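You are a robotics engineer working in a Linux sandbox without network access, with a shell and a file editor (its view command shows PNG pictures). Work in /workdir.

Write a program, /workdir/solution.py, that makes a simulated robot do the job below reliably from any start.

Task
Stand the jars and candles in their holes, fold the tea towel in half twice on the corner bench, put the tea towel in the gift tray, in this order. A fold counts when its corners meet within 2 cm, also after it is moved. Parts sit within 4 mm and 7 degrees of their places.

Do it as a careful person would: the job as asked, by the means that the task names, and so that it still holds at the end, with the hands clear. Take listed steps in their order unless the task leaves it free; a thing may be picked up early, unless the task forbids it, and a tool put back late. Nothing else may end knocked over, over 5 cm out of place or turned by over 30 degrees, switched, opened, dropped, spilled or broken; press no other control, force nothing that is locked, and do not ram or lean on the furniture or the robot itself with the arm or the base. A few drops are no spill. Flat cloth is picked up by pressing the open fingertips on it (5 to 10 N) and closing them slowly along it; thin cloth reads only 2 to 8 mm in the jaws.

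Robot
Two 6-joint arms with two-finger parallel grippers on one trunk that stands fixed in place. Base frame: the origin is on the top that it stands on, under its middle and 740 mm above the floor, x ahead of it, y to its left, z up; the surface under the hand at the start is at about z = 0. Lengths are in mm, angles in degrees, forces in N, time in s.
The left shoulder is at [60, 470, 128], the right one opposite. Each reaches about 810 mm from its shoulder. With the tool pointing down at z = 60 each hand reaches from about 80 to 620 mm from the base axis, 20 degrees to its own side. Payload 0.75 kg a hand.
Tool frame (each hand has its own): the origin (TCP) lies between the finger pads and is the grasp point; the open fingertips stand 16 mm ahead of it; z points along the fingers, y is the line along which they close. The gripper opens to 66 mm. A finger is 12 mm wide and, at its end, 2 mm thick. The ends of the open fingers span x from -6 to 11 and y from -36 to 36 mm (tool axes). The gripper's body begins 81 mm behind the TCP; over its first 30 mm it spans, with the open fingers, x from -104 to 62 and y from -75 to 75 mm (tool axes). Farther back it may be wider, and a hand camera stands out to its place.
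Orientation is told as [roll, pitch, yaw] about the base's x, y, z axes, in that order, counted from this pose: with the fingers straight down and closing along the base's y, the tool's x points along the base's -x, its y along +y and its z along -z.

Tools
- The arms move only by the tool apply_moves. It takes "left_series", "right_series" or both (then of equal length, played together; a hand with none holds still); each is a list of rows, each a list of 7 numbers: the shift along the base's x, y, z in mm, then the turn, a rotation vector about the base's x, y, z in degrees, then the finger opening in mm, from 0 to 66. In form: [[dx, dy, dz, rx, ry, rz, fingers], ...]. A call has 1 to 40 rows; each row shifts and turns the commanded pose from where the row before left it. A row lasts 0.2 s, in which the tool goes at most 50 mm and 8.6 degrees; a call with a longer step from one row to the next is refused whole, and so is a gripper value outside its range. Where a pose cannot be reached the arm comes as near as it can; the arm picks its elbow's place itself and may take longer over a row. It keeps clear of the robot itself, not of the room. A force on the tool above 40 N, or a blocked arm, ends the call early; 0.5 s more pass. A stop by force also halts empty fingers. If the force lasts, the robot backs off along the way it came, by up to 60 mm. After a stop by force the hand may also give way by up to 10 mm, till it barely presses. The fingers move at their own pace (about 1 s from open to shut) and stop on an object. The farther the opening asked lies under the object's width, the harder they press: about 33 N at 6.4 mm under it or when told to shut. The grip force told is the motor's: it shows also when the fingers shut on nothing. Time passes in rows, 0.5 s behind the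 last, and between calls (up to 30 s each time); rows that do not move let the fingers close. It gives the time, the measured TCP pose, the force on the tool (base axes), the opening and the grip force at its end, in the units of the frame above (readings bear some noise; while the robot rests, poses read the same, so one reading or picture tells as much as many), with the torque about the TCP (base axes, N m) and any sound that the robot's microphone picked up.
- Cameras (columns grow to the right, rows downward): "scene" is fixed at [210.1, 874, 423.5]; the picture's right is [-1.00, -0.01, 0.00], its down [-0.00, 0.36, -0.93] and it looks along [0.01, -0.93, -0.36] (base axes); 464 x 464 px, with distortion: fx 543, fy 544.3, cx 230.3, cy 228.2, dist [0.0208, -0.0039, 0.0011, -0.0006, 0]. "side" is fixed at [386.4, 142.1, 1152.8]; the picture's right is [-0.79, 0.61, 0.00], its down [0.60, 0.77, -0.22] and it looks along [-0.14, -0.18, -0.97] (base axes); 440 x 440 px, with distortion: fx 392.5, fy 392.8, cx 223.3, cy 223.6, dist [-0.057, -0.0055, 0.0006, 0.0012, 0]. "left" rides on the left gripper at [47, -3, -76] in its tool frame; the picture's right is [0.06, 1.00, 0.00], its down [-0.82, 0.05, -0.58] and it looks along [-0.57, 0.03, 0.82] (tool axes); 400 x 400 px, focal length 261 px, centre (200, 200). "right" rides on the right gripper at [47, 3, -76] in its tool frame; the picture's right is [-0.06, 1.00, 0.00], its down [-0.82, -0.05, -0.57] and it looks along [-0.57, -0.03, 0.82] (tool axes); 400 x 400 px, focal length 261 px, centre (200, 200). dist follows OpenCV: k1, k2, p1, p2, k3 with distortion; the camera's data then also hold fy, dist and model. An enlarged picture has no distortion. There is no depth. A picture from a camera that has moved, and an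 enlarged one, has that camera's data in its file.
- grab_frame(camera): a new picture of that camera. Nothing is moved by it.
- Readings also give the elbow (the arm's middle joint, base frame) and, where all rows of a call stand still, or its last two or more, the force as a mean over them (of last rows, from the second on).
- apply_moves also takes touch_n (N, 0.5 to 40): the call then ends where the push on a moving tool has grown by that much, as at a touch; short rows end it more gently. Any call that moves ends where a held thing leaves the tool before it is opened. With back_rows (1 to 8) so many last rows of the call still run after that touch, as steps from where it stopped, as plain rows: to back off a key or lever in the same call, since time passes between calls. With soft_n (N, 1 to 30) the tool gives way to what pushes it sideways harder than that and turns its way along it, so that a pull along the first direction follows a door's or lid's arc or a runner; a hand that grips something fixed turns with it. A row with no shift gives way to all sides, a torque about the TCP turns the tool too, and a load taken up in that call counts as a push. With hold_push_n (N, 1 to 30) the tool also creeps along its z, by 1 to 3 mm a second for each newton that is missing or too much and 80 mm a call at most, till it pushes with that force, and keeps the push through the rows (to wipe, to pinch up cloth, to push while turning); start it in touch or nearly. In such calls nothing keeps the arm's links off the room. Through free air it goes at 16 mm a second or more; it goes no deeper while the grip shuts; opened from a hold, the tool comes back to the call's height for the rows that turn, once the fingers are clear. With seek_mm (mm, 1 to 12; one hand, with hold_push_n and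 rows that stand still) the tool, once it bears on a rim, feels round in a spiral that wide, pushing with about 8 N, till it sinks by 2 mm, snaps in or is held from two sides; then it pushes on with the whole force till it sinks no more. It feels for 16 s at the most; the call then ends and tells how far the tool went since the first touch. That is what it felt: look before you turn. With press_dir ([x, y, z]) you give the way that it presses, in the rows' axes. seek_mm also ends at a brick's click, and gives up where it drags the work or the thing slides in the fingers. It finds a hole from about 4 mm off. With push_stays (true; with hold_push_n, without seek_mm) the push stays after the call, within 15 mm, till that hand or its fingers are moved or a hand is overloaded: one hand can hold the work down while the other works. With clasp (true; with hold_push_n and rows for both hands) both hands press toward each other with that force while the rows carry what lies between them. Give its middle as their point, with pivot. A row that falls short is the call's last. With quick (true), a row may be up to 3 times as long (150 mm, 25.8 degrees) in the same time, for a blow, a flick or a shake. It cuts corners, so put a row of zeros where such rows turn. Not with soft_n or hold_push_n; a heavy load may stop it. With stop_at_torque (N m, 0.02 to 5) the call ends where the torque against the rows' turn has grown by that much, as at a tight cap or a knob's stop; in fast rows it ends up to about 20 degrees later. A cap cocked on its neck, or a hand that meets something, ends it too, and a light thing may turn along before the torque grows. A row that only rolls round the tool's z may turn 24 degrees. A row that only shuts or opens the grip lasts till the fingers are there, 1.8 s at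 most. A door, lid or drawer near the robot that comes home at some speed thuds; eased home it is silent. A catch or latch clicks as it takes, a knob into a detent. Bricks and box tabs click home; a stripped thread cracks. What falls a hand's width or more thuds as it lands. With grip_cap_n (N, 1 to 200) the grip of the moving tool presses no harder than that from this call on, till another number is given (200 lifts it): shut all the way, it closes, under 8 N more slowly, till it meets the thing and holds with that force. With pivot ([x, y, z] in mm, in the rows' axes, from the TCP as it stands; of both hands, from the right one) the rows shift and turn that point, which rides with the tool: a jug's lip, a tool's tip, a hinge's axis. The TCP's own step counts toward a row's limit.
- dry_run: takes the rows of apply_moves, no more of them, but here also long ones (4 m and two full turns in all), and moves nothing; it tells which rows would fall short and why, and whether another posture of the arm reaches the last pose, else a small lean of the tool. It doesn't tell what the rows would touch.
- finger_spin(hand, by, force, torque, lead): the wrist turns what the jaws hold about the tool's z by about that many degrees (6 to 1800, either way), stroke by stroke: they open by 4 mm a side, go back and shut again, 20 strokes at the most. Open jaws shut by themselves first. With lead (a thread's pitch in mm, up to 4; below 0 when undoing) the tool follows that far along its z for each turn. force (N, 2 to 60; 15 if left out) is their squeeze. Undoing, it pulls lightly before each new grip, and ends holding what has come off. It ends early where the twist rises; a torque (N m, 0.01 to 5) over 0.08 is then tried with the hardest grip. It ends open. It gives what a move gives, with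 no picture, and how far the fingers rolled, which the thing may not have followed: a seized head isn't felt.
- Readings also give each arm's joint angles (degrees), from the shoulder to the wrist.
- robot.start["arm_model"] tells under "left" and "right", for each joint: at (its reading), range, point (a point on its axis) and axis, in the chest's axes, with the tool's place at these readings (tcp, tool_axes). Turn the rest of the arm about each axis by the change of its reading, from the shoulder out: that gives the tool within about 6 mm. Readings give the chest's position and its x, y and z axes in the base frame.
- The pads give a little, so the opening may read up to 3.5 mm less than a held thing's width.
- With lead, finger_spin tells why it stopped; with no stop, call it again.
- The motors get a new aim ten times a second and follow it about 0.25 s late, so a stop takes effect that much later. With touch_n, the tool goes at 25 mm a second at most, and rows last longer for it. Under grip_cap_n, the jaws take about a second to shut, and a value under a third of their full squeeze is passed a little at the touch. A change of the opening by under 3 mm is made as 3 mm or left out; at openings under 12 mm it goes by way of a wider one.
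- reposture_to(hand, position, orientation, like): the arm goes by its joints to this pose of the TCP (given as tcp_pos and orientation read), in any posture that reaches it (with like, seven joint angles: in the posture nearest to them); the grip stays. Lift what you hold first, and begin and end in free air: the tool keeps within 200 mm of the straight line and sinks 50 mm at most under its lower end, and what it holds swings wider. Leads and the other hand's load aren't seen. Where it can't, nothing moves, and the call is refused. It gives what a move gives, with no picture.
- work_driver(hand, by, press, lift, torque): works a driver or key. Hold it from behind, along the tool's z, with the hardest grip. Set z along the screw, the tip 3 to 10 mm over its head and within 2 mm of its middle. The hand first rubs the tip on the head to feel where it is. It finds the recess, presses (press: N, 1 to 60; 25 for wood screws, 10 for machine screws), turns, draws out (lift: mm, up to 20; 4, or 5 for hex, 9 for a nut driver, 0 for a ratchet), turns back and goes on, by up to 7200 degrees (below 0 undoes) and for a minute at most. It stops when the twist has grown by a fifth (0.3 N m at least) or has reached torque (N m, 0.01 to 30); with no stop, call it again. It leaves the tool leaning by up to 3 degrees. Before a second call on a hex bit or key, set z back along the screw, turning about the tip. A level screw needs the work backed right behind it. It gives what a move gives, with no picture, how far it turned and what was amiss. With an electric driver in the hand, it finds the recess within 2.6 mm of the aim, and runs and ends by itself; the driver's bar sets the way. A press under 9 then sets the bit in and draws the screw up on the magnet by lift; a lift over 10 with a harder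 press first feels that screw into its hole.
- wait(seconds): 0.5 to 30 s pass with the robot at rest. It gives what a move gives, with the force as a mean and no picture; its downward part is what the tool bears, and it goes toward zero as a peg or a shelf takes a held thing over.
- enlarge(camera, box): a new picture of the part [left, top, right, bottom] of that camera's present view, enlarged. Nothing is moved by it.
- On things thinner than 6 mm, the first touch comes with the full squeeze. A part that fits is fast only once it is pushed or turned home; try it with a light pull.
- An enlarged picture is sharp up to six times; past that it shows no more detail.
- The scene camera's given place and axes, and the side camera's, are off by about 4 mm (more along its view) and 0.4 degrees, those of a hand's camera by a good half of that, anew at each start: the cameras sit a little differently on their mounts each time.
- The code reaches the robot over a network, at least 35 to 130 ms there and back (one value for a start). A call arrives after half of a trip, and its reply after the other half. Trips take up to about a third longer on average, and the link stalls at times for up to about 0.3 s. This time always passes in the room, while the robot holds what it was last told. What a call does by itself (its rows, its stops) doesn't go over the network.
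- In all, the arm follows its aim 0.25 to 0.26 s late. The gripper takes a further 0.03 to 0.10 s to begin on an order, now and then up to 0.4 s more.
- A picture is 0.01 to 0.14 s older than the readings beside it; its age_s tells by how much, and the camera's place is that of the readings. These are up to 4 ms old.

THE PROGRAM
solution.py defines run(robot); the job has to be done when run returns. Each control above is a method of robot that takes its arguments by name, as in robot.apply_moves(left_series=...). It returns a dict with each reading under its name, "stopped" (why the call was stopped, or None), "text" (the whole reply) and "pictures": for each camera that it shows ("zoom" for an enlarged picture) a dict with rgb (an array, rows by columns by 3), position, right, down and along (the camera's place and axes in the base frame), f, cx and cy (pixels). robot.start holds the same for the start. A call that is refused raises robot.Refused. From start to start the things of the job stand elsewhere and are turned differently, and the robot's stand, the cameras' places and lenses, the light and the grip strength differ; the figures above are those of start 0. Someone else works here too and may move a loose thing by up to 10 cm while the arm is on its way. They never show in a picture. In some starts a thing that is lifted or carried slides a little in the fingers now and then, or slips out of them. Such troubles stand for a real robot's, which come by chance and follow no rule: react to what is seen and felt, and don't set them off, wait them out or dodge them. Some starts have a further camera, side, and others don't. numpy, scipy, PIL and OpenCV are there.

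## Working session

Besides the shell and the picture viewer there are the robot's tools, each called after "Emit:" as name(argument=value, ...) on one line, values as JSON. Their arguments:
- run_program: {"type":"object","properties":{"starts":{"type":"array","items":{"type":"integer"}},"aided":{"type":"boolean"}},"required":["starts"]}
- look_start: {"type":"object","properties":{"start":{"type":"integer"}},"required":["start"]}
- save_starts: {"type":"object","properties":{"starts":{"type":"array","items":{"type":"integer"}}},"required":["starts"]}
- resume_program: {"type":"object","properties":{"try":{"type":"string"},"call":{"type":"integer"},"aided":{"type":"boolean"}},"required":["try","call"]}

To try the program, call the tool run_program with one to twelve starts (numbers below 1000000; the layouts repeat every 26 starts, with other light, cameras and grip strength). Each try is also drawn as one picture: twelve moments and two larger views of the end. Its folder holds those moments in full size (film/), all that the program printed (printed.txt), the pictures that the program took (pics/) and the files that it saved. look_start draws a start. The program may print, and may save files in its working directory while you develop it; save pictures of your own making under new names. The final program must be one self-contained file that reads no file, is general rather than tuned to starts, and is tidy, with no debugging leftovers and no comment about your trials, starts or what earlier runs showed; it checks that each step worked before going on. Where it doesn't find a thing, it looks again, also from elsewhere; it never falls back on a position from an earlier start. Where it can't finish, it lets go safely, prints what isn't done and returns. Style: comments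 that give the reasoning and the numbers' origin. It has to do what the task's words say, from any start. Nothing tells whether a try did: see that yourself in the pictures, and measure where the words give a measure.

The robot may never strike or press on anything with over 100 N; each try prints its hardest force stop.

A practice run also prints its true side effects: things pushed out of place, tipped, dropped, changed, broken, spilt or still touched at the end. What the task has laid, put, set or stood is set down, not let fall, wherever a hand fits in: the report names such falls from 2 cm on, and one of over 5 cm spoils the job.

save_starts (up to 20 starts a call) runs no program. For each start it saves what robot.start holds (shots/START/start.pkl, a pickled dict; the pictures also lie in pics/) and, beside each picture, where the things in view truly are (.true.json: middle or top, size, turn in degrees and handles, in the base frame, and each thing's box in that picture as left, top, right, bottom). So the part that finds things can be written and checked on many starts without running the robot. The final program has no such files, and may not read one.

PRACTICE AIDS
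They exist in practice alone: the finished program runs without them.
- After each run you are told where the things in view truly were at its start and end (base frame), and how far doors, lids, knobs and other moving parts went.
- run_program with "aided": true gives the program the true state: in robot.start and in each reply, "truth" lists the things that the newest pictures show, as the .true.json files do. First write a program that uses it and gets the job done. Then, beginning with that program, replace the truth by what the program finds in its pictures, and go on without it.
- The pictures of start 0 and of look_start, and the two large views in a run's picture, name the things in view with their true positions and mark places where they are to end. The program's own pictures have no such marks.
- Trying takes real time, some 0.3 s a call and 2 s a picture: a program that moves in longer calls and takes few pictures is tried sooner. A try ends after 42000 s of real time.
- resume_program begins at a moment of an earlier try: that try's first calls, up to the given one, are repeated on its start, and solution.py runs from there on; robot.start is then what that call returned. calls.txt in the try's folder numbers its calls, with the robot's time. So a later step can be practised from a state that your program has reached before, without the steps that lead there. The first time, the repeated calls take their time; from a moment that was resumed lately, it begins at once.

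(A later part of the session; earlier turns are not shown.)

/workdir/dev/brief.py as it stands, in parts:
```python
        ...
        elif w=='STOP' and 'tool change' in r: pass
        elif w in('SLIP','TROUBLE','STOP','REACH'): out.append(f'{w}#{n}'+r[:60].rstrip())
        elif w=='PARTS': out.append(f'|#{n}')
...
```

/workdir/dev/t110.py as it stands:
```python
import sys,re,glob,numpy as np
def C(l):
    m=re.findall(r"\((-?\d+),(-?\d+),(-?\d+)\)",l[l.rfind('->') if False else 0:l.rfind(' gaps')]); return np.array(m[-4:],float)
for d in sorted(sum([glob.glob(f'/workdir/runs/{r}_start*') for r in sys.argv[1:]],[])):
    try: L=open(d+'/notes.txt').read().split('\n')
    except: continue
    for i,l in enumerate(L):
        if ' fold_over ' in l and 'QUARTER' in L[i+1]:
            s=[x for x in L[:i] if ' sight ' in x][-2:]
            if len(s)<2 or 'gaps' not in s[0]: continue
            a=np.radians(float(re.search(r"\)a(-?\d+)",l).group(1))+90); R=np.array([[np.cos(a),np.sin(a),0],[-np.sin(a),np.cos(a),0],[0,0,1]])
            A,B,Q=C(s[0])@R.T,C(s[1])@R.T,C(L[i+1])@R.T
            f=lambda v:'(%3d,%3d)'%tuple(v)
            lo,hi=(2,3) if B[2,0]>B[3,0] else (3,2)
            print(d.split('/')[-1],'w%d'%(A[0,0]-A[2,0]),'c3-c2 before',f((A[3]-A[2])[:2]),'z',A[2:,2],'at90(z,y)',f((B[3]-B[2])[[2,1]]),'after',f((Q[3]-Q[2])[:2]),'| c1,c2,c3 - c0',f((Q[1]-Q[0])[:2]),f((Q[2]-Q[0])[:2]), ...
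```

Emit:
run_program(starts=[89,90,91,92,93,94,95,96], aided=true)

```text
start 89: the program ran to its end; ended at 961 s after 528 calls; force stops 0; side effects: none; picture: runs/154_start89/film.png
truly, at the start (base frame, mm): gift tray middle [280.0, -196.0, 12.0], turned 94.0 degrees; jam jar middle [324.0, 343.0, 33.0], turned -112.0 degrees; jam jar middle [383.0, 365.0, 33.0], turned -84.0 degrees; jam jar middle [456.0, 373.0, 33.0], turned -84.0 degrees; beeswax candle middle [316.0, 289.0, 41.0], turned -84.0 degrees; beeswax candle middle [420.0, 282.0, 41.0], turned -140.0 degrees; beeswax candle middle [474.0, 321.0, 41.0], turned -114.0 degrees; tea towel middle [446.0, 49.0, 22.0], its own corners [[461.0, 158.0, 1.0], [396.0, 45.0, 1.0], [433.0, -62.0, 1.0], [525.0, 94.0, 2.0]], 21% lying open; corner bench top [350.0, 28.0, 0.0], turned -90.0 degrees; gift tray top [337.0, -193.0, 6.0], turned 94.0 degrees; plywood goods board middle [386.0, 333.0, 5.0], turned -84.0 degrees
truly, at the end (base frame, mm): gift tray middle [284.0, -199.0, 12.0], turned 97.0 degrees; jam jar middle [163.0, -214.0, 33.0], turned -161.0 degrees; jam jar middle [172.0, -288.0, 33.0], turned 116.0 degrees; jam jar middle [154.0, -139.0, 33.0], turned 175.0 degrees; beeswax candle middle [223.0, -206.0, 41.0], turned -163.0 degrees; beeswax candle middle [232.0, -281.0, 41.0], turned 101.0 degrees; beeswax candle middle [213.0, -132.0, 41.0], turned -156.0 degrees; tea towel middle [335.0, -188.0, 10.0], its own corners [[277.0, -277.0, 7.0], [279.0, -290.0, 10.0], [282.0, -290.0, 12.0], [299.0, -293.0, 12.0]], 26% lying open; corner bench top [350.0, 28.0, 0.0], turned -90.0 degrees; gift tray top [340.0, -191.0, 6.0], turned 97.0 degrees; plywood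 goods board middle [386.0, 333.0, 5.0], turned -84.0 degrees; green t-shirt middle [428.0, 560.0, 35.0], its own corners (two of the hem, then the upper outer ends) [[331.0, 539.0, 2.0], [421.0, 525.0, 1.0], [500.0, 489.0, 1.0], [394.0, 658.0, 1.0]], the middle of its top edge [526.0, 599.0, 8.0], 22% lying open

start 90: the program ran to its end; ended at 798 s after 484 calls; force stops 0; side effects: none; picture: runs/154_start90/film.png
truly, at the start (base frame, mm): gift tray middle [368.0, -220.0, 12.0], turned 4.0 degrees; jam jar middle [199.0, 399.0, 33.0], turned -120.0 degrees; jam jar middle [280.0, 408.0, 33.0], turned -42.0 degrees; jam jar middle [363.0, 358.0, 33.0], turned -91.0 degrees; beeswax candle middle [222.0, 319.0, 41.0], turned -86.0 degrees; beeswax candle middle [265.0, 330.0, 41.0], turned 173.0 degrees; beeswax candle middle [333.0, 307.0, 41.0], turned 13.0 degrees; tea towel middle [311.0, 30.0, 23.0], its own corners [[326.0, 149.0, 2.0], [259.0, 16.0, 1.0], [331.0, -81.0, 25.0], [404.0, 91.0, 4.0]], 22% lying open; corner bench top [250.0, 28.0, 0.0], turned -90.0 degrees; gift tray top [371.0, -277.0, 6.0], turned 4.0 degrees; plywood goods board middle [294.0, 360.0, 5.0], turned -86.0 degrees; green t-shirt middle [328.0, 560.0, 35.0], its own corners (two of the hem, then the upper outer ends) [[231.0, 538.0, 2.0], [321.0, 525.0, 1.0], [400.0, 489.0, 1.0], [294.0, 658.0, 1.0]], the middle of its top edge [426.0, 599.0, 8.0], 22% lying open
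truly, at the end (base frame, mm): gift tray middle [369.0, -225.0, 12.0], turned 4.0 degrees; jam jar middle [435.0, -98.0, 33.0], turned 60.0 degrees; jam jar middle [360.0, -104.0, 33.0], turned -116.0 degrees; jam jar middle [285.0, -109.0, 33.0], turned 151.0 degrees; beeswax candle middle [290.0, -170.0, 41.0], turned 168.0 degrees; beeswax candle middle [365.0, -164.0, 41.0], turned 76.0 degrees; beeswax candle middle [439.0, -158.0, 41.0], turned -94.0 degrees; tea towel middle [380.0, -275.0, 10.0], its own corners [[284.0, -214.0, 7.0], [283.0, -216.0, 10.0], [281.0, -215.0, 12.0], [279.0, -225.0, 12.0]], 27% lying open; corner bench top [250.0, 28.0, 0.0], turned -90.0 degrees; gift tray top [374.0, -282.0, 6.0], turned 4.0 degrees; plywood goods board middle [294.0, 360.0, 5.0], turned -86.0 degrees; green t-shirt middle [328.0, 560.0, 35.0], its own corners (two of the hem, then the upper outer ends) [[231.0, 538.0, 2.0], [321.0, 525.0, 1.0], [400.0, 489.0, 1.0], [294.0, 658.0, 1.0]], the middle of its top edge [426.0, 599.0, 8.0], 22% lying open

start 91: the program ran to its end; ended at 876 s after 502 calls; force stops 0; side effects: none; picture: runs/154_start91/film.png
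truly, at the start (base frame, mm): gift tray middle [319.0, -244.0, 12.0], turned -154.0 degrees; jam jar middle [245.0, 356.0, 33.0], turned -87.0 degrees; jam jar middle [319.0, 360.0, 33.0], turned -87.0 degrees; jam jar middle [393.0, 365.0, 33.0], turned -87.0 degrees; beeswax candle middle [283.0, 295.0, 41.0], turned -66.0 degrees; beeswax candle middle [323.0, 293.0, 41.0], turned -87.0 degrees; beeswax candle middle [417.0, 278.0, 41.0], turned 5.0 degrees; tea towel middle [395.0, -15.0, 25.0], its own corners [[420.0, 90.0, 2.0], [337.0, -25.0, 2.0], [377.0, -139.0, 11.0], [476.0, 23.0, 1.0]], 24% lying open; corner bench top [300.0, -22.0, 0.0], turned -90.0 degrees; gift tray top [293.0, -193.0, 6.0], turned -154.0 degrees; plywood goods board middle [321.0, 328.0, 5.0], turned -87.0 degrees
truly, at the end (base frame, mm): gift tray middle [324.0, -246.0, 12.0], turned -152.0 degrees; jam jar middle [447.0, -319.0, 33.0], turned 147.0 degrees; jam jar middle [315.0, -389.0, 33.0], turned -165.0 degrees; jam jar middle [381.0, -354.0, 33.0], turned 132.0 degrees; beeswax candle middle [353.0, -301.0, 41.0], turned 112.0 degrees; beeswax candle middle [286.0, -336.0, 41.0], turned 107.0 degrees; beeswax candle middle [420.0, -266.0, 41.0], turned -156.0 degrees; tea towel middle [304.0, -196.0, 11.0], its own corners [[194.0, -171.0, 7.0], [193.0, -174.0, 10.0], [198.0, -169.0, 13.0], [189.0, -197.0, 7.0]], 26% lying open; corner bench top [300.0, -22.0, 0.0], turned -90.0 degrees; gift tray top [297.0, -195.0, 6.0], turned -152.0 degrees; plywood goods board middle [321.0, 328.0, 5.0], turned -87.0 degrees; green t-shirt middle [378.0, 510.0, 35.0], its own corners (two of the hem, then the upper outer ends) [[281.0, 489.0, 2.0], [371.0, 475.0, 1.0], [450.0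, 439.0, 1.0], [344.0, 608.0, 1.0]], the middle of its top edge [476.0, 549.0, 8.0], 22% lying open

start 92: the program ran to its end; ended at 888 s after 509 calls; force stops 0; side effects: none; picture: runs/154_start92/film.png
truly, at the start (base frame, mm): gift tray middle [398.0, -185.0, 12.0], turned -91.0 degrees; jam jar middle [245.0, 411.0, 33.0], turned 108.0 degrees; jam jar middle [330.0, 394.0, 33.0], turned -90.0 degrees; jam jar middle [422.0, 404.0, 33.0], turned 89.0 degrees; beeswax candle middle [254.0, 342.0, 41.0], turned 132.0 degrees; beeswax candle middle [308.0, 346.0, 41.0], turned 11.0 degrees; beeswax candle middle [404.0, 326.0, 41.0], turned -90.0 degrees; tea towel middle [357.0, 10.0, 26.0], its own corners [[371.0, 125.0, 2.0], [305.0, -1.0, 1.0], [381.0, -108.0, 7.0], [449.0, 67.0, 6.0]], 21% lying open; corner bench top [300.0, 28.0, 0.0], turned -90.0 degrees; gift tray top [341.0, -184.0, 6.0], turned -91.0 degrees; plywood goods board middle [330.0, 362.0, 5.0], turned -90.0 degrees; green t-shirt middle [379.0, 560.0, 35.0], its own corners (two of the hem, then the upper outer ends) [[281.0, 538.0, 2.0], [371.0, 525.0, 1.0], [450.0, 489.0, 1.0], [344.0, 658.0, 1.0]], the middle of its top edge [476.0, 599.0, 8.0], 22% lying open
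truly, at the end (base frame, mm): gift tray middle [392.0, -186.0, 12.0], turned -96.0 degrees; jam jar middle [505.0, -273.0, 33.0], turned 4.0 degrees; jam jar middle [513.0, -199.0, 33.0], turned 109.0 degrees; jam jar middle [520.0, -124.0, 33.0], turned -47.0 degrees; beeswax candle middle [453.0, -192.0, 41.0], turned 17.0 degrees; beeswax candle middle [446.0, -267.0, 41.0], turned -113.0 degrees; beeswax candle middle [461.0, -118.0, 41.0], turned 156.0 degrees; tea towel middle [331.0, -181.0, 10.0], its own corners [[256.0, -267.0, 7.0], [257.0, -267.0, 10.0], [253.0, -261.0, 11.0], [261.0, -268.0, 11.0]], 26% lying open; corner bench top [300.0, 28.0, 0.0], turned -90.0 degrees; gift tray top [335.0, -180.0, 6.0], turned -96.0 degrees; plywood goods board middle [330.0, 362.0, 5.0], turned -90.0 degrees; green t-shirt middle [379.0, 560.0, 35.0], its own corners (two of the hem, then the upper outer ends) [[281.0, 538.0, 2.0], [371.0, 525.0, 1.0], [450.0, 489.0, 1.0], [344.0, 658.0, 1.0]], the middle of its top edge [476.0, 599.0, 8.0], 22% lying open

start 93: the program ran to its end; ended at 1281 s after 780 calls; force stops 0; side effects: none; picture: runs/154_start93/film.png
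truly, at the start (base frame, mm): gift tray middle [385.0, -462.0, 12.0], turned -112.0 degrees; jam jar middle [306.0, 294.0, 33.0], turned -90.0 degrees; jam jar middle [388.0, 305.0, 33.0], turned 83.0 degrees; jam jar middle [420.0, 224.0, 33.0], turned 87.0 degrees; beeswax candle middle [482.0, 265.0, 41.0], turned -106.0 degrees; beeswax candle middle [368.0, 247.0, 41.0], turned 40.0 degrees; beeswax candle middle [466.0, 350.0, 35.0], turned -143.0 degrees; tea towel middle [417.0, -98.0, 22.0], its own corners [[440.0, 14.0, 2.0], [373.0, -111.0, 1.0], [432.0, -214.0, 1.0], [514.0, -32.0, 1.0]], 22% lying open; corner bench top [350.0, -72.0, 0.0], turned -90.0 degrees; gift tray top [332.0, -441.0, 6.0], turned -112.0 degrees; plywood goods board middle [380.0, 262.0, 5.0], turned -90.0 degrees
truly, at the end (base frame, mm): gift tray middle [386.0, -461.0, 12.0], turned -112.0 degrees; jam jar middle [527.0, -439.0, 33.0], turned 155.0 degrees; jam jar middle [470.0, -578.0, 33.0], turned 16.0 degrees; jam jar middle [499.0, -507.0, 33.0], turned -82.0 degrees; beeswax candle middle [443.0, -485.0, 41.0], turned 107.0 degrees; beeswax candle middle [414.0, -555.0, 41.0], turned -85.0 degrees; beeswax candle middle [472.0, -416.0, 41.0], turned 89.0 degrees; tea towel middle [420.0, 4.0, 4.0], its own corners [[521.0, -41.0, 1.0], [522.0, -44.0, 2.0], [520.0, -45.0, 7.0], [523.0, -38.0, 7.0]], 27% lying open; corner bench top [350.0, -72.0, 0.0], turned -90.0 degrees; gift tray top [333.0, -440.0, 6.0], turned -112.0 degrees; plywood goods board middle [380.0, 262.0, 5.0], turned -90.0 degrees; green t-shirt middle [428.0, 460.0, 35.0], its own corners (two of the hem, then the upper outer ends) [[331.0, 439.0, 2.0], [421.0, 425.0, 1.0], [500.0, 389.0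, 1.0], [394.0, 558.0, 1.0]], the middle of its top edge [526.0, 499.0, 8.0], 22% lying open
Stopped: the tea towel cannot be spread out. Not done: fold the tea towel twice and put it in the tray; put the tray back and check it.

start 94: the program ran to its end; ended at 932 s after 512 calls; force stops 0; side effects: none; picture: runs/154_start94/film.png
truly, at the start (base frame, mm): gift tray middle [321.0, -162.0, 12.0], turned -94.0 degrees; jam jar middle [277.0, 342.0, 33.0], turned 0.0 degrees; jam jar middle [330.0, 344.0, 33.0], turned -90.0 degrees; jam jar middle [419.0, 352.0, 33.0], turned 56.0 degrees; beeswax candle middle [288.0, 282.0, 41.0], turned -113.0 degrees; beeswax candle middle [347.0, 260.0, 41.0], turned 5.0 degrees; beeswax candle middle [461.0, 228.0, 35.0], turned 69.0 degrees; tea towel middle [380.0, -6.0, 30.0], its own corners [[411.0, 95.0, 2.0], [327.0, -15.0, 1.0], [387.0, -140.0, 25.0], [457.0, 54.0, 1.0]], 22% lying open; corner bench top [300.0, -22.0, 0.0], turned -90.0 degrees; gift tray top [264.0, -158.0, 6.0], turned -94.0 degrees; plywood goods board middle [330.0, 312.0, 5.0], turned -90.0 degrees; green t-shirt middle [379.0, 510.0, 35.0], its own corners (two of the hem, then the upper outer ends) [[281.0, 488.0, 2.0], [371.0, 475.0, 1.0], [450.0, 439.0, 1.0], [344.0, 608.0, 1.0]], the middle of its top edge [476.0, 549.0, 8.0], 22% lying open
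truly, at the end (base frame, mm): gift tray middle [322.0, -160.0, 12.0], turned -97.0 degrees; jam jar middle [444.0, -175.0, 33.0], turned 173.0 degrees; jam jar middle [435.0, -249.0, 33.0], turned 94.0 degrees; jam jar middle [453.0, -100.0, 33.0], turned -69.0 degrees; beeswax candle middle [375.0, -242.0, 41.0], turned 135.0 degrees; beeswax candle middle [384.0, -167.0, 41.0], turned -107.0 degrees; beeswax candle middle [393.0, -93.0, 41.0], turned -43.0 degrees; tea towel middle [254.0, -147.0, 10.0], its own corners [[183.0, -232.0, 7.0], [181.0, -237.0, 9.0], [178.0, -231.0, 10.0], [187.0, -238.0, 10.0]], 26% lying open; corner bench top [300.0, -22.0, 0.0], turned -90.0 degrees; gift tray top [266.0, -153.0, 6.0], turned -97.0 degrees; plywood goods board middle [330.0, 312.0, 5.0], turned -90.0 degrees; green t-shirt middle [379.0, 510.0, 35.0], its own corners (two of the hem, then the upper outer ends) [[281.0, 488.0, 2.0], [371.0, 475.0, 1.0], [450.0, 439.0, 1.0], [344.0, 608.0, 1.0]], the middle of its top edge [476.0, 549.0, 8.0], 22% lying open

start 95: the program ran to its end; ended at 920 s after 492 calls; force stops 0; side effects: none; picture: runs/154_start95/film.png
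truly, at the start (base frame, mm): gift tray middle [362.0, -348.0, 12.0], turned -8.0 degrees; jam jar middle [308.0, 301.0, 33.0], turned -92.0 degrees; jam jar middle [382.0, 298.0, 33.0], turned -92.0 degrees; jam jar middle [456.0, 296.0, 33.0], turned -92.0 degrees; beeswax candle middle [305.0, 233.0, 41.0], turned -92.0 degrees; beeswax candle middle [407.0, 242.0, 41.0], turned -120.0 degrees; beeswax candle middle [475.0, 240.0, 41.0], turned -57.0 degrees; tea towel middle [435.0, -110.0, 24.0], its own corners [[457.0, -2.0, 1.0], [385.0, -119.0, 1.0], [444.0, -226.0, 25.0], [543.0, -23.0, 4.0]], 23% lying open; corner bench top [350.0, -72.0, 0.0], turned -90.0 degrees; gift tray top [355.0, -405.0, 6.0], turned -8.0 degrees; plywood goods board middle [381.0, 267.0, 5.0], turned -92.0 degrees; green t-shirt middle [428.0, 460.0, 35.0], its own corners (two of the hem, then the upper outer ends) [[331.0, 439.0, 2.0], [421.0, 425.0, 1.0], [500.0, 389.0, 1.0], [394.0, 558.0, 1.0]], the middle of its top edge [526.0, 499.0, 8.0], 22% lying open
truly, at the end (base frame, mm): gift tray middle [370.0, -346.0, 12.0], turned -8.0 degrees; jam jar middle [461.0, -235.0, 33.0], turned 82.0 degrees; jam jar middle [312.0, -215.0, 33.0], turned -176.0 degrees; jam jar middle [386.0, -226.0, 33.0], turned -108.0 degrees; beeswax candle middle [378.0, -285.0, 41.0], turned -179.0 degrees; beeswax candle middle [304.0, -275.0, 41.0], turned 164.0 degrees; beeswax candle middle [453.0, -295.0, 41.0], turned -166.0 degrees; tea towel middle [350.0, -406.0, 10.0], its own corners [[430.0, -486.0, 7.0], [433.0, -487.0, 9.0], [421.0, -490.0, 13.0], [438.0, -473.0, 9.0]], 27% lying open; corner bench top [350.0, -72.0, 0.0], turned -90.0 degrees; gift tray top [363.0, -403.0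, 6.0], turned -8.0 degrees; plywood goods board middle [381.0, 267.0, 5.0], turned -92.0 degrees; green t-shirt middle [428.0, 460.0, 35.0], its own corners (two of the hem, then the upper outer ends) [[331.0, 439.0, 2.0], [421.0, 425.0, 1.0], [500.0, 389.0, 1.0], [394.0, 558.0, 1.0]], the middle of its top edge [526.0, 499.0, 8.0], 22% lying open

start 96: the program ran to its end; ended at 1085 s after 592 calls; force stops 0; side effects: none; picture: runs/154_start96/film.png
truly, at the start (base frame, mm): gift tray middle [330.0, -461.0, 12.0], turned 14.0 degrees; jam jar middle [322.0, 199.0, 33.0], turned 69.0 degrees; jam jar middle [379.0, 250.0, 33.0], turned -86.0 degrees; jam jar middle [453.0, 255.0, 33.0], turned -86.0 degrees; beeswax candle middle [432.0, 181.0, 41.0], turned 150.0 degrees; beeswax candle middle [302.0, 261.0, 41.0], turned 177.0 degrees; beeswax candle middle [513.0, 250.0, 35.0], turned 13.0 degrees; tea towel middle [423.0, -45.0, 21.0], its own corners [[437.0, 71.0, 2.0], [368.0, -59.0, 1.0], [444.0, -160.0, 1.0], [454.0, 29.0, 1.0]], 24% lying open; corner bench top [350.0, -72.0, 0.0], turned -90.0 degrees; gift tray top [343.0, -516.0, 6.0], turned 14.0 degrees; plywood goods board middle [382.0, 218.0, 5.0], turned -86.0 degrees; green t-shirt middle [428.0, 460.0, 35.0], its own corners (two of the hem, then the upper outer ends) [[331.0, 439.0, 2.0], [421.0, 425.0, 1.0], [500.0, 389.0, 1.0], [394.0, 558.0, 1.0]], the middle of its top edge [526.0, 499.0, 8.0], 22% lying open
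truly, at the end (base frame, mm): gift tray middle [333.0, -461.0, 12.0], turned 13.0 degrees; jam jar middle [378.0, -326.0, 33.0], turned -84.0 degrees; jam jar middle [305.0, -343.0, 33.0], turned 79.0 degrees; jam jar middle [232.0, -360.0, 33.0], turned -162.0 degrees; beeswax candle middle [319.0, -401.0, 41.0], turned 55.0 degrees; beeswax candle middle [246.0, -418.0, 41.0], turned 86.0 degrees; beeswax candle middle [392.0, -384.0, 41.0], turned -101.0 degrees; tea towel middle [332.0, -514.0, 10.0], its own corners [[431.0, -564.0, 7.0], [437.0, -561.0, 10.0], [429.0, -564.0, 16.0], [438.0, -544.0, 12.0]], 26% lying open; corner bench top [350.0, -72.0, 0.0], turned -90.0 degrees; gift tray top [346.0, -517.0, 6.0], turned 13.0 degrees; green t-shirt middle [428.0, 460.0, 35.0], its own corners (two of the hem, then the upper outer ends) [[331.0, 439.0, 2.0], [421.0, 425.0, 1.0], [500.0, 389.0, 1.0], [394.0, 558.0, 1.0]], the middle of its top edge [526.0, 499.0, 8.0], 22% lying open; plywood goods board middle [381.0, 218.0, 5.0], turned -86.0 degrees
```

```bash
cd /workdir; python3 dev/brief.py 154; python3 dev/t110.py 154; for s in 89 91 95 96; do grep QUARTER runs/154_start$s/notes.txt | cut -c1-170; echo; done
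```

```text
89: |#325 pull hang F#356(2.3,1.6) hang Fv#371(-1.3,-0.9) open Fv#382(-0.8,-0.6) hang F#397(1.6,1.9) str20 F#410(-5.8,-5.6) H#425(7,4|m8) H#433(5,4|m8) Q#465(24|138x198) Q#473(17|140x202) Q#505(28|143x207) Q#527(27|143x208) END t961
90: |#332 pull hang F#363(2.1,3.0) str25 F#376(-2.9,-1.9) H#391(3,4|m6) H#399(3,3|m6) Q#431(10|138x201) Q#439(9|139x202) Q#472(15|140x207) Q#483(13|141x206) END t798
91: |#302 pull hang F#336(3.3,3.3) hang Fv#351(-2.3,-2.2) open Fv#362(-1.7,-1.4) hang F#377(1.2,1.2) str17 F#390(-5.0,-5.0) H#405(4,3|m9) H#413(4,2|m10) Q#445(9|138x200) Q#453(8|138x204) Q#487(30|141x212) Q#501(30|141x213) END t876
92: |#332 pull hang F#363(2.4,3.2) str27 F#375(-0.9,0.2) str14 F#389(-5.1,-4.1) str9 F#402(-2.3,-1.3) H#417(3,5|m6) H#425(3,5|m7) Q#457(10|141x201) Q#465(11|139x204) Q#497(11|140x205) Q#508(10|142x205) END t888
93: |#290 REACH#299 left  row 31: the arm is stretched; short by 11.0 mm and 0. pull hang F#324(3.4,3.3) hang Fv#339(-2.7,-2.0) open Fv#350(-2.7,-2.0) hang F#365(1.6,1.8) str20 F#377(-2.2,-3.6) H#392(5,4|m10) H#400(5,3|m12) Q#433(9|141x201) REACH#438 left  row 23: joint 2 at its end (1 is at the shoulder); sh REACH#439 left  row 1: joint 2 at its end (1 is at the shoulder); sho Q#441(7|141x201) STOP#444 stopped in row 16 (left hand): the arm was blocked; the com REACH#446 left  row 1: joint 3 at its end (1 is at the shoulder); sho REACH#447 left  row 1: joint 3 at its end (1 is at the shoulder); sho REACH#448 left  row 1: joint 3 at its end (1 is at the shoulder); sho REACH#449 left  row 1: joint 3 at its end (1 is at the shoulder); sho REACH#450 left  row 1: joint 3 at its end (1 is at the shoulder); sho REACH#451 left  row 2: joint 3 at its end (1 is at the shoulder); sho REACH#452 left  row 4: joint 3 at its end (1 is at the shoulder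); sho REACH#453 left  row 1: joint 3 at its end (1 is at the shoulder); sho SLIP#453 ['stow', 'take_quarter', 'carry'] 0.0 65.9 REACH#455 left  row 1: the arm is stretched; short by 9.0 mm and 0.0 set_down Q#459(7|140x201) STOP#462 stopped in row 14 (left hand): the arm was blocked; the com REACH#464 left  row 1: joint 3 at its end (1 is at the shoulder); sho REACH#465 left  row 1: joint 3 at its end (1 is at the shoulder); sho REACH#466 left  row 1: joint 3 at its end (1 is at the shoulder); sho REACH#467 left  row 1: joint 3 at its end (1 is at the shoulder); sho REACH#468 left  row 1: joint 3 at its end (1 is at the shoulder); sho REACH#469 left  row 2: joint 3 at its end (1 is at the shoulder); sho REACH#470 left  row 3: joint 3 at its end (1 is at the shoulder); sho REACH#471 left  row 1: joint 3 at its end (1 is at the shoulder); sho SLIP#471 ['stow', 'take_quarter', 'carry'] 0.0 65.9 REACH#473 left  row 1: the arm is stretched; short by 10.0 mm and 0.0 set_down Q#475(7|140x200) STOP#478 stopped in row 14 (left hand): the arm was blocked; the com REACH#480 left  row 1: joint 3 at its end (1 is at the shoulder); sho REACH#481 left  row 1: joint 3 at its end (1 is at the shoulder); sho REACH#482 left  row 1: joint 3 at its end (1 is at the shoulder); sho REACH#483 left  row 1: joint 3 at its end (1 is at the shoulder); sho REACH#484 left  row 1: joint 3 at its end (1 is at the shoulder); sho REACH#485 left  row 2: joint 3 at its end (1 is at the shoulder); sho REACH#486 left  row 4: joint 3 at its end (1 is at the shoulder); sho REACH#487 left  row 1: joint 3 at its end (1 is at the shoulder); sho SLIP#487 ['stow', 'take_quarter', 'carry'] 0.0 65.9 REACH#489 left  row 1: the arm is stretched; short by 12.0 mm and 0.0 set_down Q#493(7|140x200) STOP#496 stopped in row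 14 (left hand): the arm was blocked; the com REACH#498 left  row 1: joint 3 at its end (1 is at the shoulder); sho REACH#499 left  row 1: joint 3 at its end (1 is at the shoulder); sho REACH#500 left  row 1: joint 3 at its end (1 is at the shoulder); sho REACH#501 left  row 1: joint 3 at its end (1 is at the shoulder); sho REACH#502 left  row 1: joint 3 at its end (1 is at the shoulder); sho REACH#503 left  row 2: joint 3 at its end (1 is at the shoulder); sho REACH#504 left  row 3: joint 3 at its end (1 is at the shoulder); sho REACH#505 left  row 1: joint 3 at its end (1 is at the shoulder); sho SLIP#505 ['stow', 'take_quarter', 'carry'] 0.0 65.9 REACH#507 left  row 1: the arm is stretched; short by 10.0 mm and 0.0 set_down REACH#508 left  row 1: joint 3 at its end (1 is at the shoulder); sho REACH#509 left  row 3: joint 3 at its end (1 is at the shoulder); sho REACH#510 left  row 2: joint 3 at its end (1 is at the shoulder); sho Q#511(7|140x201) REACH#514 left  row 1: joint 3 at its end (1 is at the shoulder); sho REACH#515 left  row 1: joint 3 at its end (1 is at the shoulder); sho REACH#516 left  row 1: joint 3 at its end (1 is at the shoulder); sho REACH#518 left  row 1: joint 3 at its end (1 is at the shoulder); sho REACH#519 left  row 1: joint 3 at its end (1 is at the shoulder); sho REACH#520 left  row 1: joint 3 at its end (1 is at the shoulder); sho REACH#521 left  row 1: joint 3 at its end (1 is at the shoulder); sho REACH#522 left  row 1: joint 3 at its end (1 is at the shoulder); sho REACH#523 left  row 3: joint 3 at its end (1 is at the shoulder); sho REACH#524 left  row 7: joint 3 at its end (1 is at the shoulder); sho REACH#525 left  row 1: joint 3 at its end (1 is at the shoulder); sho SLIP#525 ['stow', 'take_quarter', 'carry'] 0.0 65.9 REACH#527 left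  row 1: the arm is stretched; short by 13.0 mm and 0.0 set_down Q#531(7|140x201) STOP#532 stopped in row 26 (left hand): the arm was blocked; the com REACH#537 left  row 1: joint 3 at its end (1 is at the shoulder); sho REACH#538 left  row 1: joint 3 at its end (1 is at the shoulder); sho REACH#539 left  row 1: joint 3 at its end (1 is at the shoulder); sho REACH#540 left  row 2: joint 3 at its end (1 is at the shoulder); sho REACH#542 left  row 2: joint 3 at its end (1 is at the shoulder); sho REACH#544 left  row 2: joint 3 at its end (1 is at the shoulder); sho REACH#545 left  row 1: the arm is stretched; short by 11.0 mm and 0.0 pull STOP#547 stopped in row 5 (left hand): the arm was blocked; the comm REACH#552 left  row 1: joint 3, 5 at its end (1 is at the shoulder); REACH#553 left  row 1: joint 3, 5 at its end (1 is at the shoulder); REACH#554 left  row 1: joint 3, 5 at its end (1 is at the shoulder); REACH#555 left  row 1: joint 3, 5 at its end (1 is at the shoulder); REACH#557 left  row 1: joint 3, 5 at its end (1 is at the shoulder); REACH#558 left  row 2: joint 3, 5 at its end (1 is at the shoulder); REACH#559 left  row 1: joint 3, 5 at its end (1 is at the shoulder); REACH#560 left  row 1: the arm is stretched; short by 13.0 mm and 0.0 pull STOP#562 stopped in row 5 (left hand): the arm was blocked; the comm REACH#567 left  row 1: joint 3 at its end (1 is at the shoulder); sho REACH#568 left  row 1: joint 3 at its end (1 is at the shoulder); sho REACH#569 left  row 1: joint 3 at its end (1 is at the shoulder); sho REACH#570 left  row 1: joint 3 at its end (1 is at the shoulder); sho REACH#572 left  row 2: joint 3 at its end (1 is at the shoulder); sho REACH#574 left  row 2: joint 3 at its end (1 is at the shoulder); sho REACH#575 left  row 1: the arm is stretched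; short by 12.0 mm and 0.0 pull STOP#576 stopped in row 6 (left hand): the arm was blocked; the comm REACH#582 left  row 8: joint 3 at its end (1 is at the shoulder); sho REACH#583 left  row 9: joint 3 at its end (1 is at the shoulder); sho REACH#584 left  row 3: joint 3 at its end (1 is at the shoulder); sho REACH#585 left  row 2: joint 3 at its end (1 is at the shoulder); sho REACH#586 left  row 3: joint 3 at its end (1 is at the shoulder); sho REACH#588 left  row 2: joint 3 at its end (1 is at the shoulder); sho REACH#589 left  row 2: the arm is stretched; short by 10.0 mm and 0.0 STOP#590 stopped in row 39 (left hand): the arm was blocked; the com REACH#592 left  row 1: the arm is stretched; short by 9.0 mm and 0.0 shak STOP#594 stopped in row 5 (left hand): the arm was blocked; the comm REACH#599 left  row 1: joint 3, 5 at its end (1 is at the shoulder); REACH#600 left  row 1: joint 3, 5 at its end (1 is at the shoulder); REACH#601 left  row 1: joint 3, 5 at its end (1 is at the shoulder); REACH#602 left  row 1: joint 3, 5 at its end (1 is at the shoulder); REACH#604 left  row 1: joint 3, 5 at its end (1 is at the shoulder); REACH#605 left  row 1: joint 3, 5 at its end (1 is at the shoulder); REACH#606 left  row 1: joint 3, 5 at its end (1 is at the shoulder); REACH#607 left  row 1: the arm is stretched; short by 14.0 mm and 0.0 pull STOP#609 stopped in row 5 (left hand): the arm was blocked; the comm REACH#614 left  row 1: joint 3 at its end (1 is at the shoulder); sho REACH#615 left  row 1: joint 3, 5 at its end (1 is at the shoulder); REACH#616 left  row 1: joint 3, 5 at its end (1 is at the shoulder); REACH#617 left  row 1: joint 3, 5 at its end (1 is at the shoulder); REACH#619 left  row 1: joint 3, 5 at its end (1 is at the shoulder); REACH#621 left  row 2: joint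 3, 5 at its end (1 is at the shoulder); REACH#622 left  row 1: the arm is stretched; short by 12.0 mm and 0.0 pull STOP#623 stopped in row 6 (left hand): the arm was blocked; the comm REACH#628 left  row 1: joint 3 at its end (1 is at the shoulder); sho REACH#629 left  row 1: joint 3 at its end (1 is at the shoulder); sho REACH#630 left  row 1: joint 3 at its end (1 is at the shoulder); sho REACH#631 left  row 1: joint 3 at its end (1 is at the shoulder); sho REACH#633 left  row 2: joint 3 at its end (1 is at the shoulder); sho REACH#635 left  row 2: joint 3 at its end (1 is at the shoulder); sho REACH#636 left  row 1: the arm is stretched; short by 12.0 mm and 0.0 pull STOP#637 stopped in row 6 (left hand): the arm was blocked; the comm REACH#643 left  row 16: joint 3 at its end (1 is at the shoulder); sh REACH#644 left  row 4: the arm is stretched; short by 10.0 mm and 0.0 STOP#647 stopped in row 3 (left hand): the arm was blocked; the comm REACH#648 left  row 1: joint 2, 3 at its end (1 is at the shoulder); REACH#649 left  row 2: the arm is stretched; short by 11.0 mm and 0.0 REACH#650 left  row 11: the arm is stretched; short by 18.0 mm and 2. REACH#652 left  row 1: the arm is stretched; short by 17.0 mm and 0.0 shak STOP#654 stopped in row 5 (left hand): the arm was blocked; the comm REACH#659 left  row 1: joint 3, 5 at its end (1 is at the shoulder); REACH#660 left  row 1: joint 3, 5 at its end (1 is at the shoulder); REACH#661 left  row 1: joint 3, 5 at its end (1 is at the shoulder); REACH#662 left  row 1: joint 3, 5 at its end (1 is at the shoulder); REACH#664 left  row 1: joint 3, 5 at its end (1 is at the shoulder); REACH#665 left  row 1: joint 3, 5 at its end (1 is at the shoulder); REACH#666 left  row 1: joint 3, 5 at its end (1 is at the shoulder); REACH#667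 left  row 1: the arm is stretched; short by 14.0 mm and 0.0 pull STOP#669 stopped in row 5 (left hand): the arm was blocked; the comm REACH#674 left  row 1: joint 3, 5 at its end (1 is at the shoulder); REACH#675 left  row 1: joint 3, 5 at its end (1 is at the shoulder); REACH#676 left  row 1: joint 3, 5 at its end (1 is at the shoulder); REACH#677 left  row 1: joint 3, 5 at its end (1 is at the shoulder); REACH#679 left  row 1: joint 3, 5 at its end (1 is at the shoulder); REACH#680 left  row 1: joint 3, 5 at its end (1 is at the shoulder); REACH#681 left  row 1: joint 3, 5 at its end (1 is at the shoulder); REACH#682 left  row 1: the arm is stretched; short by 15.0 mm and 0.0 pull STOP#684 stopped in row 5 (left hand): the arm was blocked; the comm REACH#689 left  row 1: joint 3, 5 at its end (1 is at the shoulder); REACH#690 left  row 1: joint 3, 5 at its end (1 is at the shoulder); REACH#691 left  row 1: joint 3, 5 at its end (1 is at the shoulder); REACH#692 left  row 1: joint 3, 5 at its end (1 is at the shoulder); REACH#694 left  row 1: joint 3, 5 at its end (1 is at the shoulder); REACH#695 left  row 2: joint 3, 5 at its end (1 is at the shoulder); REACH#696 left  row 1: joint 3, 5 at its end (1 is at the shoulder); REACH#697 left  row 1: the arm is stretched; short by 12.0 mm and 0.0 pull STOP#698 stopped in row 5 (left hand): the arm was blocked; the comm REACH#704 left  row 4: joint 3 at its end (1 is at the shoulder); sho REACH#705 left  row 5: joint 3 at its end (1 is at the shoulder); sho REACH#706 left  row 4: joint 3 at its end (1 is at the shoulder); sho REACH#707 left  row 1: joint 3 at its end (1 is at the shoulder); sho REACH#709 left  row 1: joint 3 at its end (1 is at the shoulder); sho REACH#710 left  row 2: joint 3 at its end (1 is at the shoulder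); sho REACH#711 left  row 2: joint 3 at its end (1 is at the shoulder); sho REACH#712 left  row 1: the arm is stretched; short by 6.0 mm and 0.0 STOP#713 stopped in row 33 (left hand): the arm was blocked; the com REACH#715 left  row 1: the arm is stretched; short by 7.0 mm and 0.0 shak STOP#717 stopped in row 5 (left hand): the arm was blocked; the comm REACH#722 left  row 1: joint 3, 5 at its end (1 is at the shoulder); REACH#723 left  row 1: joint 3, 5 at its end (1 is at the shoulder); REACH#724 left  row 1: joint 3, 5 at its end (1 is at the shoulder); REACH#725 left  row 1: joint 3, 5 at its end (1 is at the shoulder); REACH#727 left  row 1: joint 3, 5 at its end (1 is at the shoulder); REACH#728 left  row 1: joint 3, 5 at its end (1 is at the shoulder); REACH#729 left  row 1: joint 3, 5 at its end (1 is at the shoulder); REACH#730 left  row 1: the arm is stretched; short by 14.0 mm and 0.0 pull STOP#732 stopped in row 5 (left hand): the arm was blocked; the comm REACH#737 left  row 1: joint 3, 5 at its end (1 is at the shoulder); REACH#738 left  row 1: joint 3, 5 at its end (1 is at the shoulder); REACH#739 left  row 1: joint 3, 5 at its end (1 is at the shoulder); REACH#740 left  row 1: joint 3, 5 at its end (1 is at the shoulder); REACH#742 left  row 1: joint 3, 5 at its end (1 is at the shoulder); REACH#743 left  row 1: joint 3, 5 at its end (1 is at the shoulder); REACH#744 left  row 1: joint 3, 5 at its end (1 is at the shoulder); REACH#745 left  row 1: the arm is stretched; short by 14.0 mm and 0.0 pull STOP#747 stopped in row 5 (left hand): the arm was blocked; the comm REACH#752 left  row 1: joint 3, 5 at its end (1 is at the shoulder); REACH#753 left  row 1: joint 3, 5 at its end (1 is at the shoulder); REACH#754 left  row 1: joint 3, 5 at its end (1 is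 at the shoulder); REACH#755 left  row 1: joint 3, 5 at its end (1 is at the shoulder); REACH#757 left  row 2: joint 3, 5 at its end (1 is at the shoulder); REACH#759 left  row 2: joint 3, 5 at its end (1 is at the shoulder); REACH#760 left  row 1: the arm is stretched; short by 12.0 mm and 0.0 pull STOP#761 stopped in row 6 (left hand): the arm was blocked; the comm REACH#767 left  row 11: joint 3 at its end (1 is at the shoulder); sh REACH#768 left  row 4: joint 3 at its end (1 is at the shoulder); sho REACH#769 left  row 2: joint 3 at its end (1 is at the shoulder); sho REACH#770 left  row 2: joint 3 at its end (1 is at the shoulder); sho REACH#771 left  row 4: joint 3 at its end (1 is at the shoulder); sho REACH#772 left  row 3: joint 3 at its end (1 is at the shoulder); sho REACH#773 left  row 2: joint 3 at its end (1 is at the shoulder); sho REACH#774 left  row 2: the arm is stretched; short by 14.0 mm and 0.0 STOP#775 stopped in row 36 (left hand): the arm was blocked; the com REACH#777 left  row 1: the arm is stretched; short by 6.0 mm and 0.0 shak TROUBLE#777 the tea towel cannot be spread out REACH#779 left  row 1: the arm is stretched; short by 13.0 mm and 0.0 set_down STOP#780 stopped in row 11 (left hand): the arm was blocked; the com END t1281
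94: |#306 hang pull hang hang F#383(1.9,2.2) str22 F#395(-5.4,-4.8) H#410(8,5|m10) H#418(7,5|m8) Q#450(8|142x201) Q#458(8|142x201) Q#491(13|141x205) Q#511(11|142x205) END t932
95: |#280 pull hang hang hang hang Fv#356(-1.8,-1.6) hang F#371(1.1,1.1) str17 F#383(-3.5,-3.6) H#398(14,11|m15) H#406(15,10|m15) Q#440(20|143x210) Q#448(17|141x205) Q#480(24|144x206) Q#491(24|144x206) END t920
96: STOP#103 stopped in row 6 (right hand): the held thing left the tool stand_up |#323 REACH#334 left  row 4: the arm is stretched; short by 18.0 mm and 0.0 pull hang F#354(1.6,2.0) str21 F#367(-2.9,-2.3) H#382(19,10|m16) hang hang hang F#446(1.2,1.9) hang Fv#461(-1.8,-1.5) hang F#476(0.2,0.1) str11 F#490(-3.6,-3.1) H#505(7,5|m10) H#513(7,2|m12) Q#545(12|141x201) REACH#551 left  row 2: joint 2 at its end (1 is at the shoulder); sho Q#553(11|140x203) Q#587(22|142x208) Q#591(22|142x208) END t1085
154_start89 w268 c3-c2 before ( -1, -3) z [2. 1.] at90(z,y) ( -2,  0) after (-10,  0) | c1,c2,c3 - c0 (  0,  2) ( -3,  1) (-14,  2) max 24
154_start90 w271 c3-c2 before (  1, -3) z [2. 1.] at90(z,y) ( -3,  0) after ( -5,  0) | c1,c2,c3 - c0 (  0,  0) ( -2,  1) ( -7,  0) max 9
154_start91 w271 c3-c2 before ( -1, -1) z [2. 1.] at90(z,y) ( -2,  1) after ( -5,  2) | c1,c2,c3 - c0 (  0,  0) (  0, -6) ( -6, -4) max 9
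154_start92 w273 c3-c2 before (  0, -5) z [2. 1.] at90(z,y) ( -3, -1) after ( -9,  1) | c1,c2,c3 - c0 (  0,  0) (  0, -1) ( -8,  0) max 10
154_start93 w266 c3-c2 before ( -2, -2) z [5. 5.] at90(z,y) (  0,  2) after ( -7,  3) | c1,c2,c3 - c0 (  3,  2) (  4, -2) ( -3,  0) max 9
154_start94 w268 c3-c2 before ( -3, -4) z [2. 1.] at90(z,y) (  1,  0) after ( -4,  1) | c1,c2,c3 - c0 (  3,  3) (  4, -4) (  0, -2) max 8
154_start95 w262 c3-c2 before ( -8, -5) z [2. 4.] at90(z,y) (  7,-12) after ( -1, -4) | c1,c2,c3 - c0 ( 10, -9) ( 10,-13) (  9,-17) max 20
154_start96 w272 c3-c2 before ( -2, -1) z [3. 3.] at90(z,y) ( -3,  2) after ( -7,  2) | c1,c2,c3 - c0 (  1,  6) (  0,  0) ( -7,  3) max 12
#465 t822 QUARTER [129] ('(403,58,0)', 1, 138, 198, 0.96) (469,155,1) (469,158,4) (465,156,18) (454,156,20) gaps [4, 11, 24, 14, 17, 22]
#473 t848 QUARTER [130] ('(406,45,0)', -86, 140, 202, 0.96) (504,-18,1) (507,-19,4) (504,-17,13) (505,-6,14) gaps [4, 11, 17, 9, 12, 16]
#505 t912 QUARTER [133] ('(393,-338,0)', 0, 143, 207, 0.92) (322,-423,7) (323,-436,10) (326,-437,12) (343,-441,12) gaps [13, 17, 28, 3, 15, 20]
#527 t958 QUARTER [139] ('(339,-183,0)', 6, 143, 208, 0.91) (277,-277,7) (279,-290,10) (282,-290,12) (299,-293,12) gaps [13, 17, 27, 3, 14, 20]

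#445 t761 QUARTER [125] ('(403,69,0)', 2, 138, 200, 0.96) (465,170,1) (465,170,3) (465,163,5) (459,165,6) gaps [2, 6, 9, 7, 8, 8]
#453 t787 QUARTER [126] ('(403,51,0)', -84, 138, 204, 0.95) (506,-10,1) (505,-10,4) (502,-10,5) (504,-3,6) gaps [3, 7, 8, 3, 5, 7]
#487 t851 QUARTER [129] ('(356,-293,0)', 113, 141, 212, 0.89) (243,-266,7) (242,-269,10) (247,-264,13) (238,-292,7) gaps [4, 30, 26, 7, 7, 23]
#501 t874 QUARTER [133] ('(308,-197,0)', 113, 141, 213, 0.88) (194,-171,7) (193,-174,10) (198,-169,13) (189,-197,7) gaps [4, 30, 26, 7, 7, 23]

#440 t809 QUARTER [119] ('(404,26,0)', -3, 143, 210, 0.94) (472,124,1) (482,114,2) (482,110,7) (480,106,8) gaps [14, 4, 20, 6, 18, 10]
#448 t836 QUARTER [120] ('(397,21,0)', -83, 141, 205, 0.95) (508,-27,1) (502,-40,2) (498,-41,6) (495,-37,8) gaps [14, 5, 17, 5, 17, 9]
#480 t898 QUARTER [123] ('(345,-461,0)', 258, 144, 206, 0.93) (421,-546,7) (423,-546,9) (412,-550,13) (429,-533,9) gaps [2, 24, 15, 12, 11, 14]
#491 t918 QUARTER [126] ('(353,-402,0)', 259, 144, 206, 0.93) (430,-486,7) (433,-487,9) (421,-490,13) (438,-473,9) gaps [3, 24, 15, 13, 11, 14]

#545 t992 QUARTER [142] ('(417,9,0)', 2, 141, 201, 0.98) (478,101,1) (479,108,3) (478,102,10) (470,104,10) gaps [7, 8, 12, 9, 9, 12]
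#553 t1018 QUARTER [143] ('(419,6,0)', -86, 140, 203, 0.95) (509,-58,1) (513,-60,4) (509,-60,11) (507,-54,11) gaps [5, 6, 10, 8, 10, 11]
#587 t1078 QUARTER [146] ('(333,-508,0)', -79, 142, 208, 0.94) (431,-564,7) (437,-561,10) (429,-564,16) (438,-544,12) gaps [7, 22, 21, 10, 9, 17]
#591 t1082 QUARTER [148] ('(333,-509,0)', -79, 142, 208, 0.94) (431,-564,7) (437,-561,10) (429,-564,16) (438,-544,12) gaps [7, 22, 21, 10, 9, 17]
```

```bash
cd /workdir && sed -i "s/elif w in('SLIP','TROUBLE','STOP','REACH'): out.append(f'{w}#{n}'+r\[:60\].rstrip())/elif w in('SLIP','TROUBLE','STOP','REACH'):\n            if sum(o.startswith(w) for o in out)<3: out.append(f'{w}#{n}'+r[:50].rstrip())/" dev/brief.py && python3 dev/pics.py 154 4 350 89:130,133 91:126,129 95:120,123 96:143,146 90:0 2>&1 | tail -1; cat dev/pics.py
```

```text
# pics.py RUN cols size [RUN/]start:n-m,k ...: raw pictures of a run
import sys,cv2,numpy as np,glob,os
run,cols,size=sys.argv[1],int(sys.argv[2]),int(sys.argv[3]); ims=[]
if os.path.exists('/workdir/viz/a.png'): os.remove('/workdir/viz/a.png')
for a in sys.argv[4:]:
    if '/' in a: run,a=a.split('/')
    r=run
    if ':' in a: s,a=a.split(':'); r=f'{run}_start{s}'
    r=glob.glob(f'/workdir/runs/{r}' if 'start' in r else f'/workdir/runs/{r}_*')[0]
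    for rng in a.split(','):
      lo,hi=(rng.split('-')+[rng])[:2]
      for n in range(int(lo),int(hi)+1):
        if not os.path.exists(f'{r}/p{n:03d}.png'): continue
        im=cv2.resize(cv2.imread(f'{r}/p{n:03d}.png'),(size,size),interpolation=cv2.INTER_AREA); cv2.putText(im,f"{r.split('start')[-1]}:{n}",(4,14),0,.5,(0,255,255),2); ims.append(im)
ims+=[ims[0]*0]*(-len(ims)%cols); cv2.imwrite('/workdir/viz/a.png',np.vstack([np.hstack(ims[i:i+cols]) for i in range(0,len(ims),cols)]))
```

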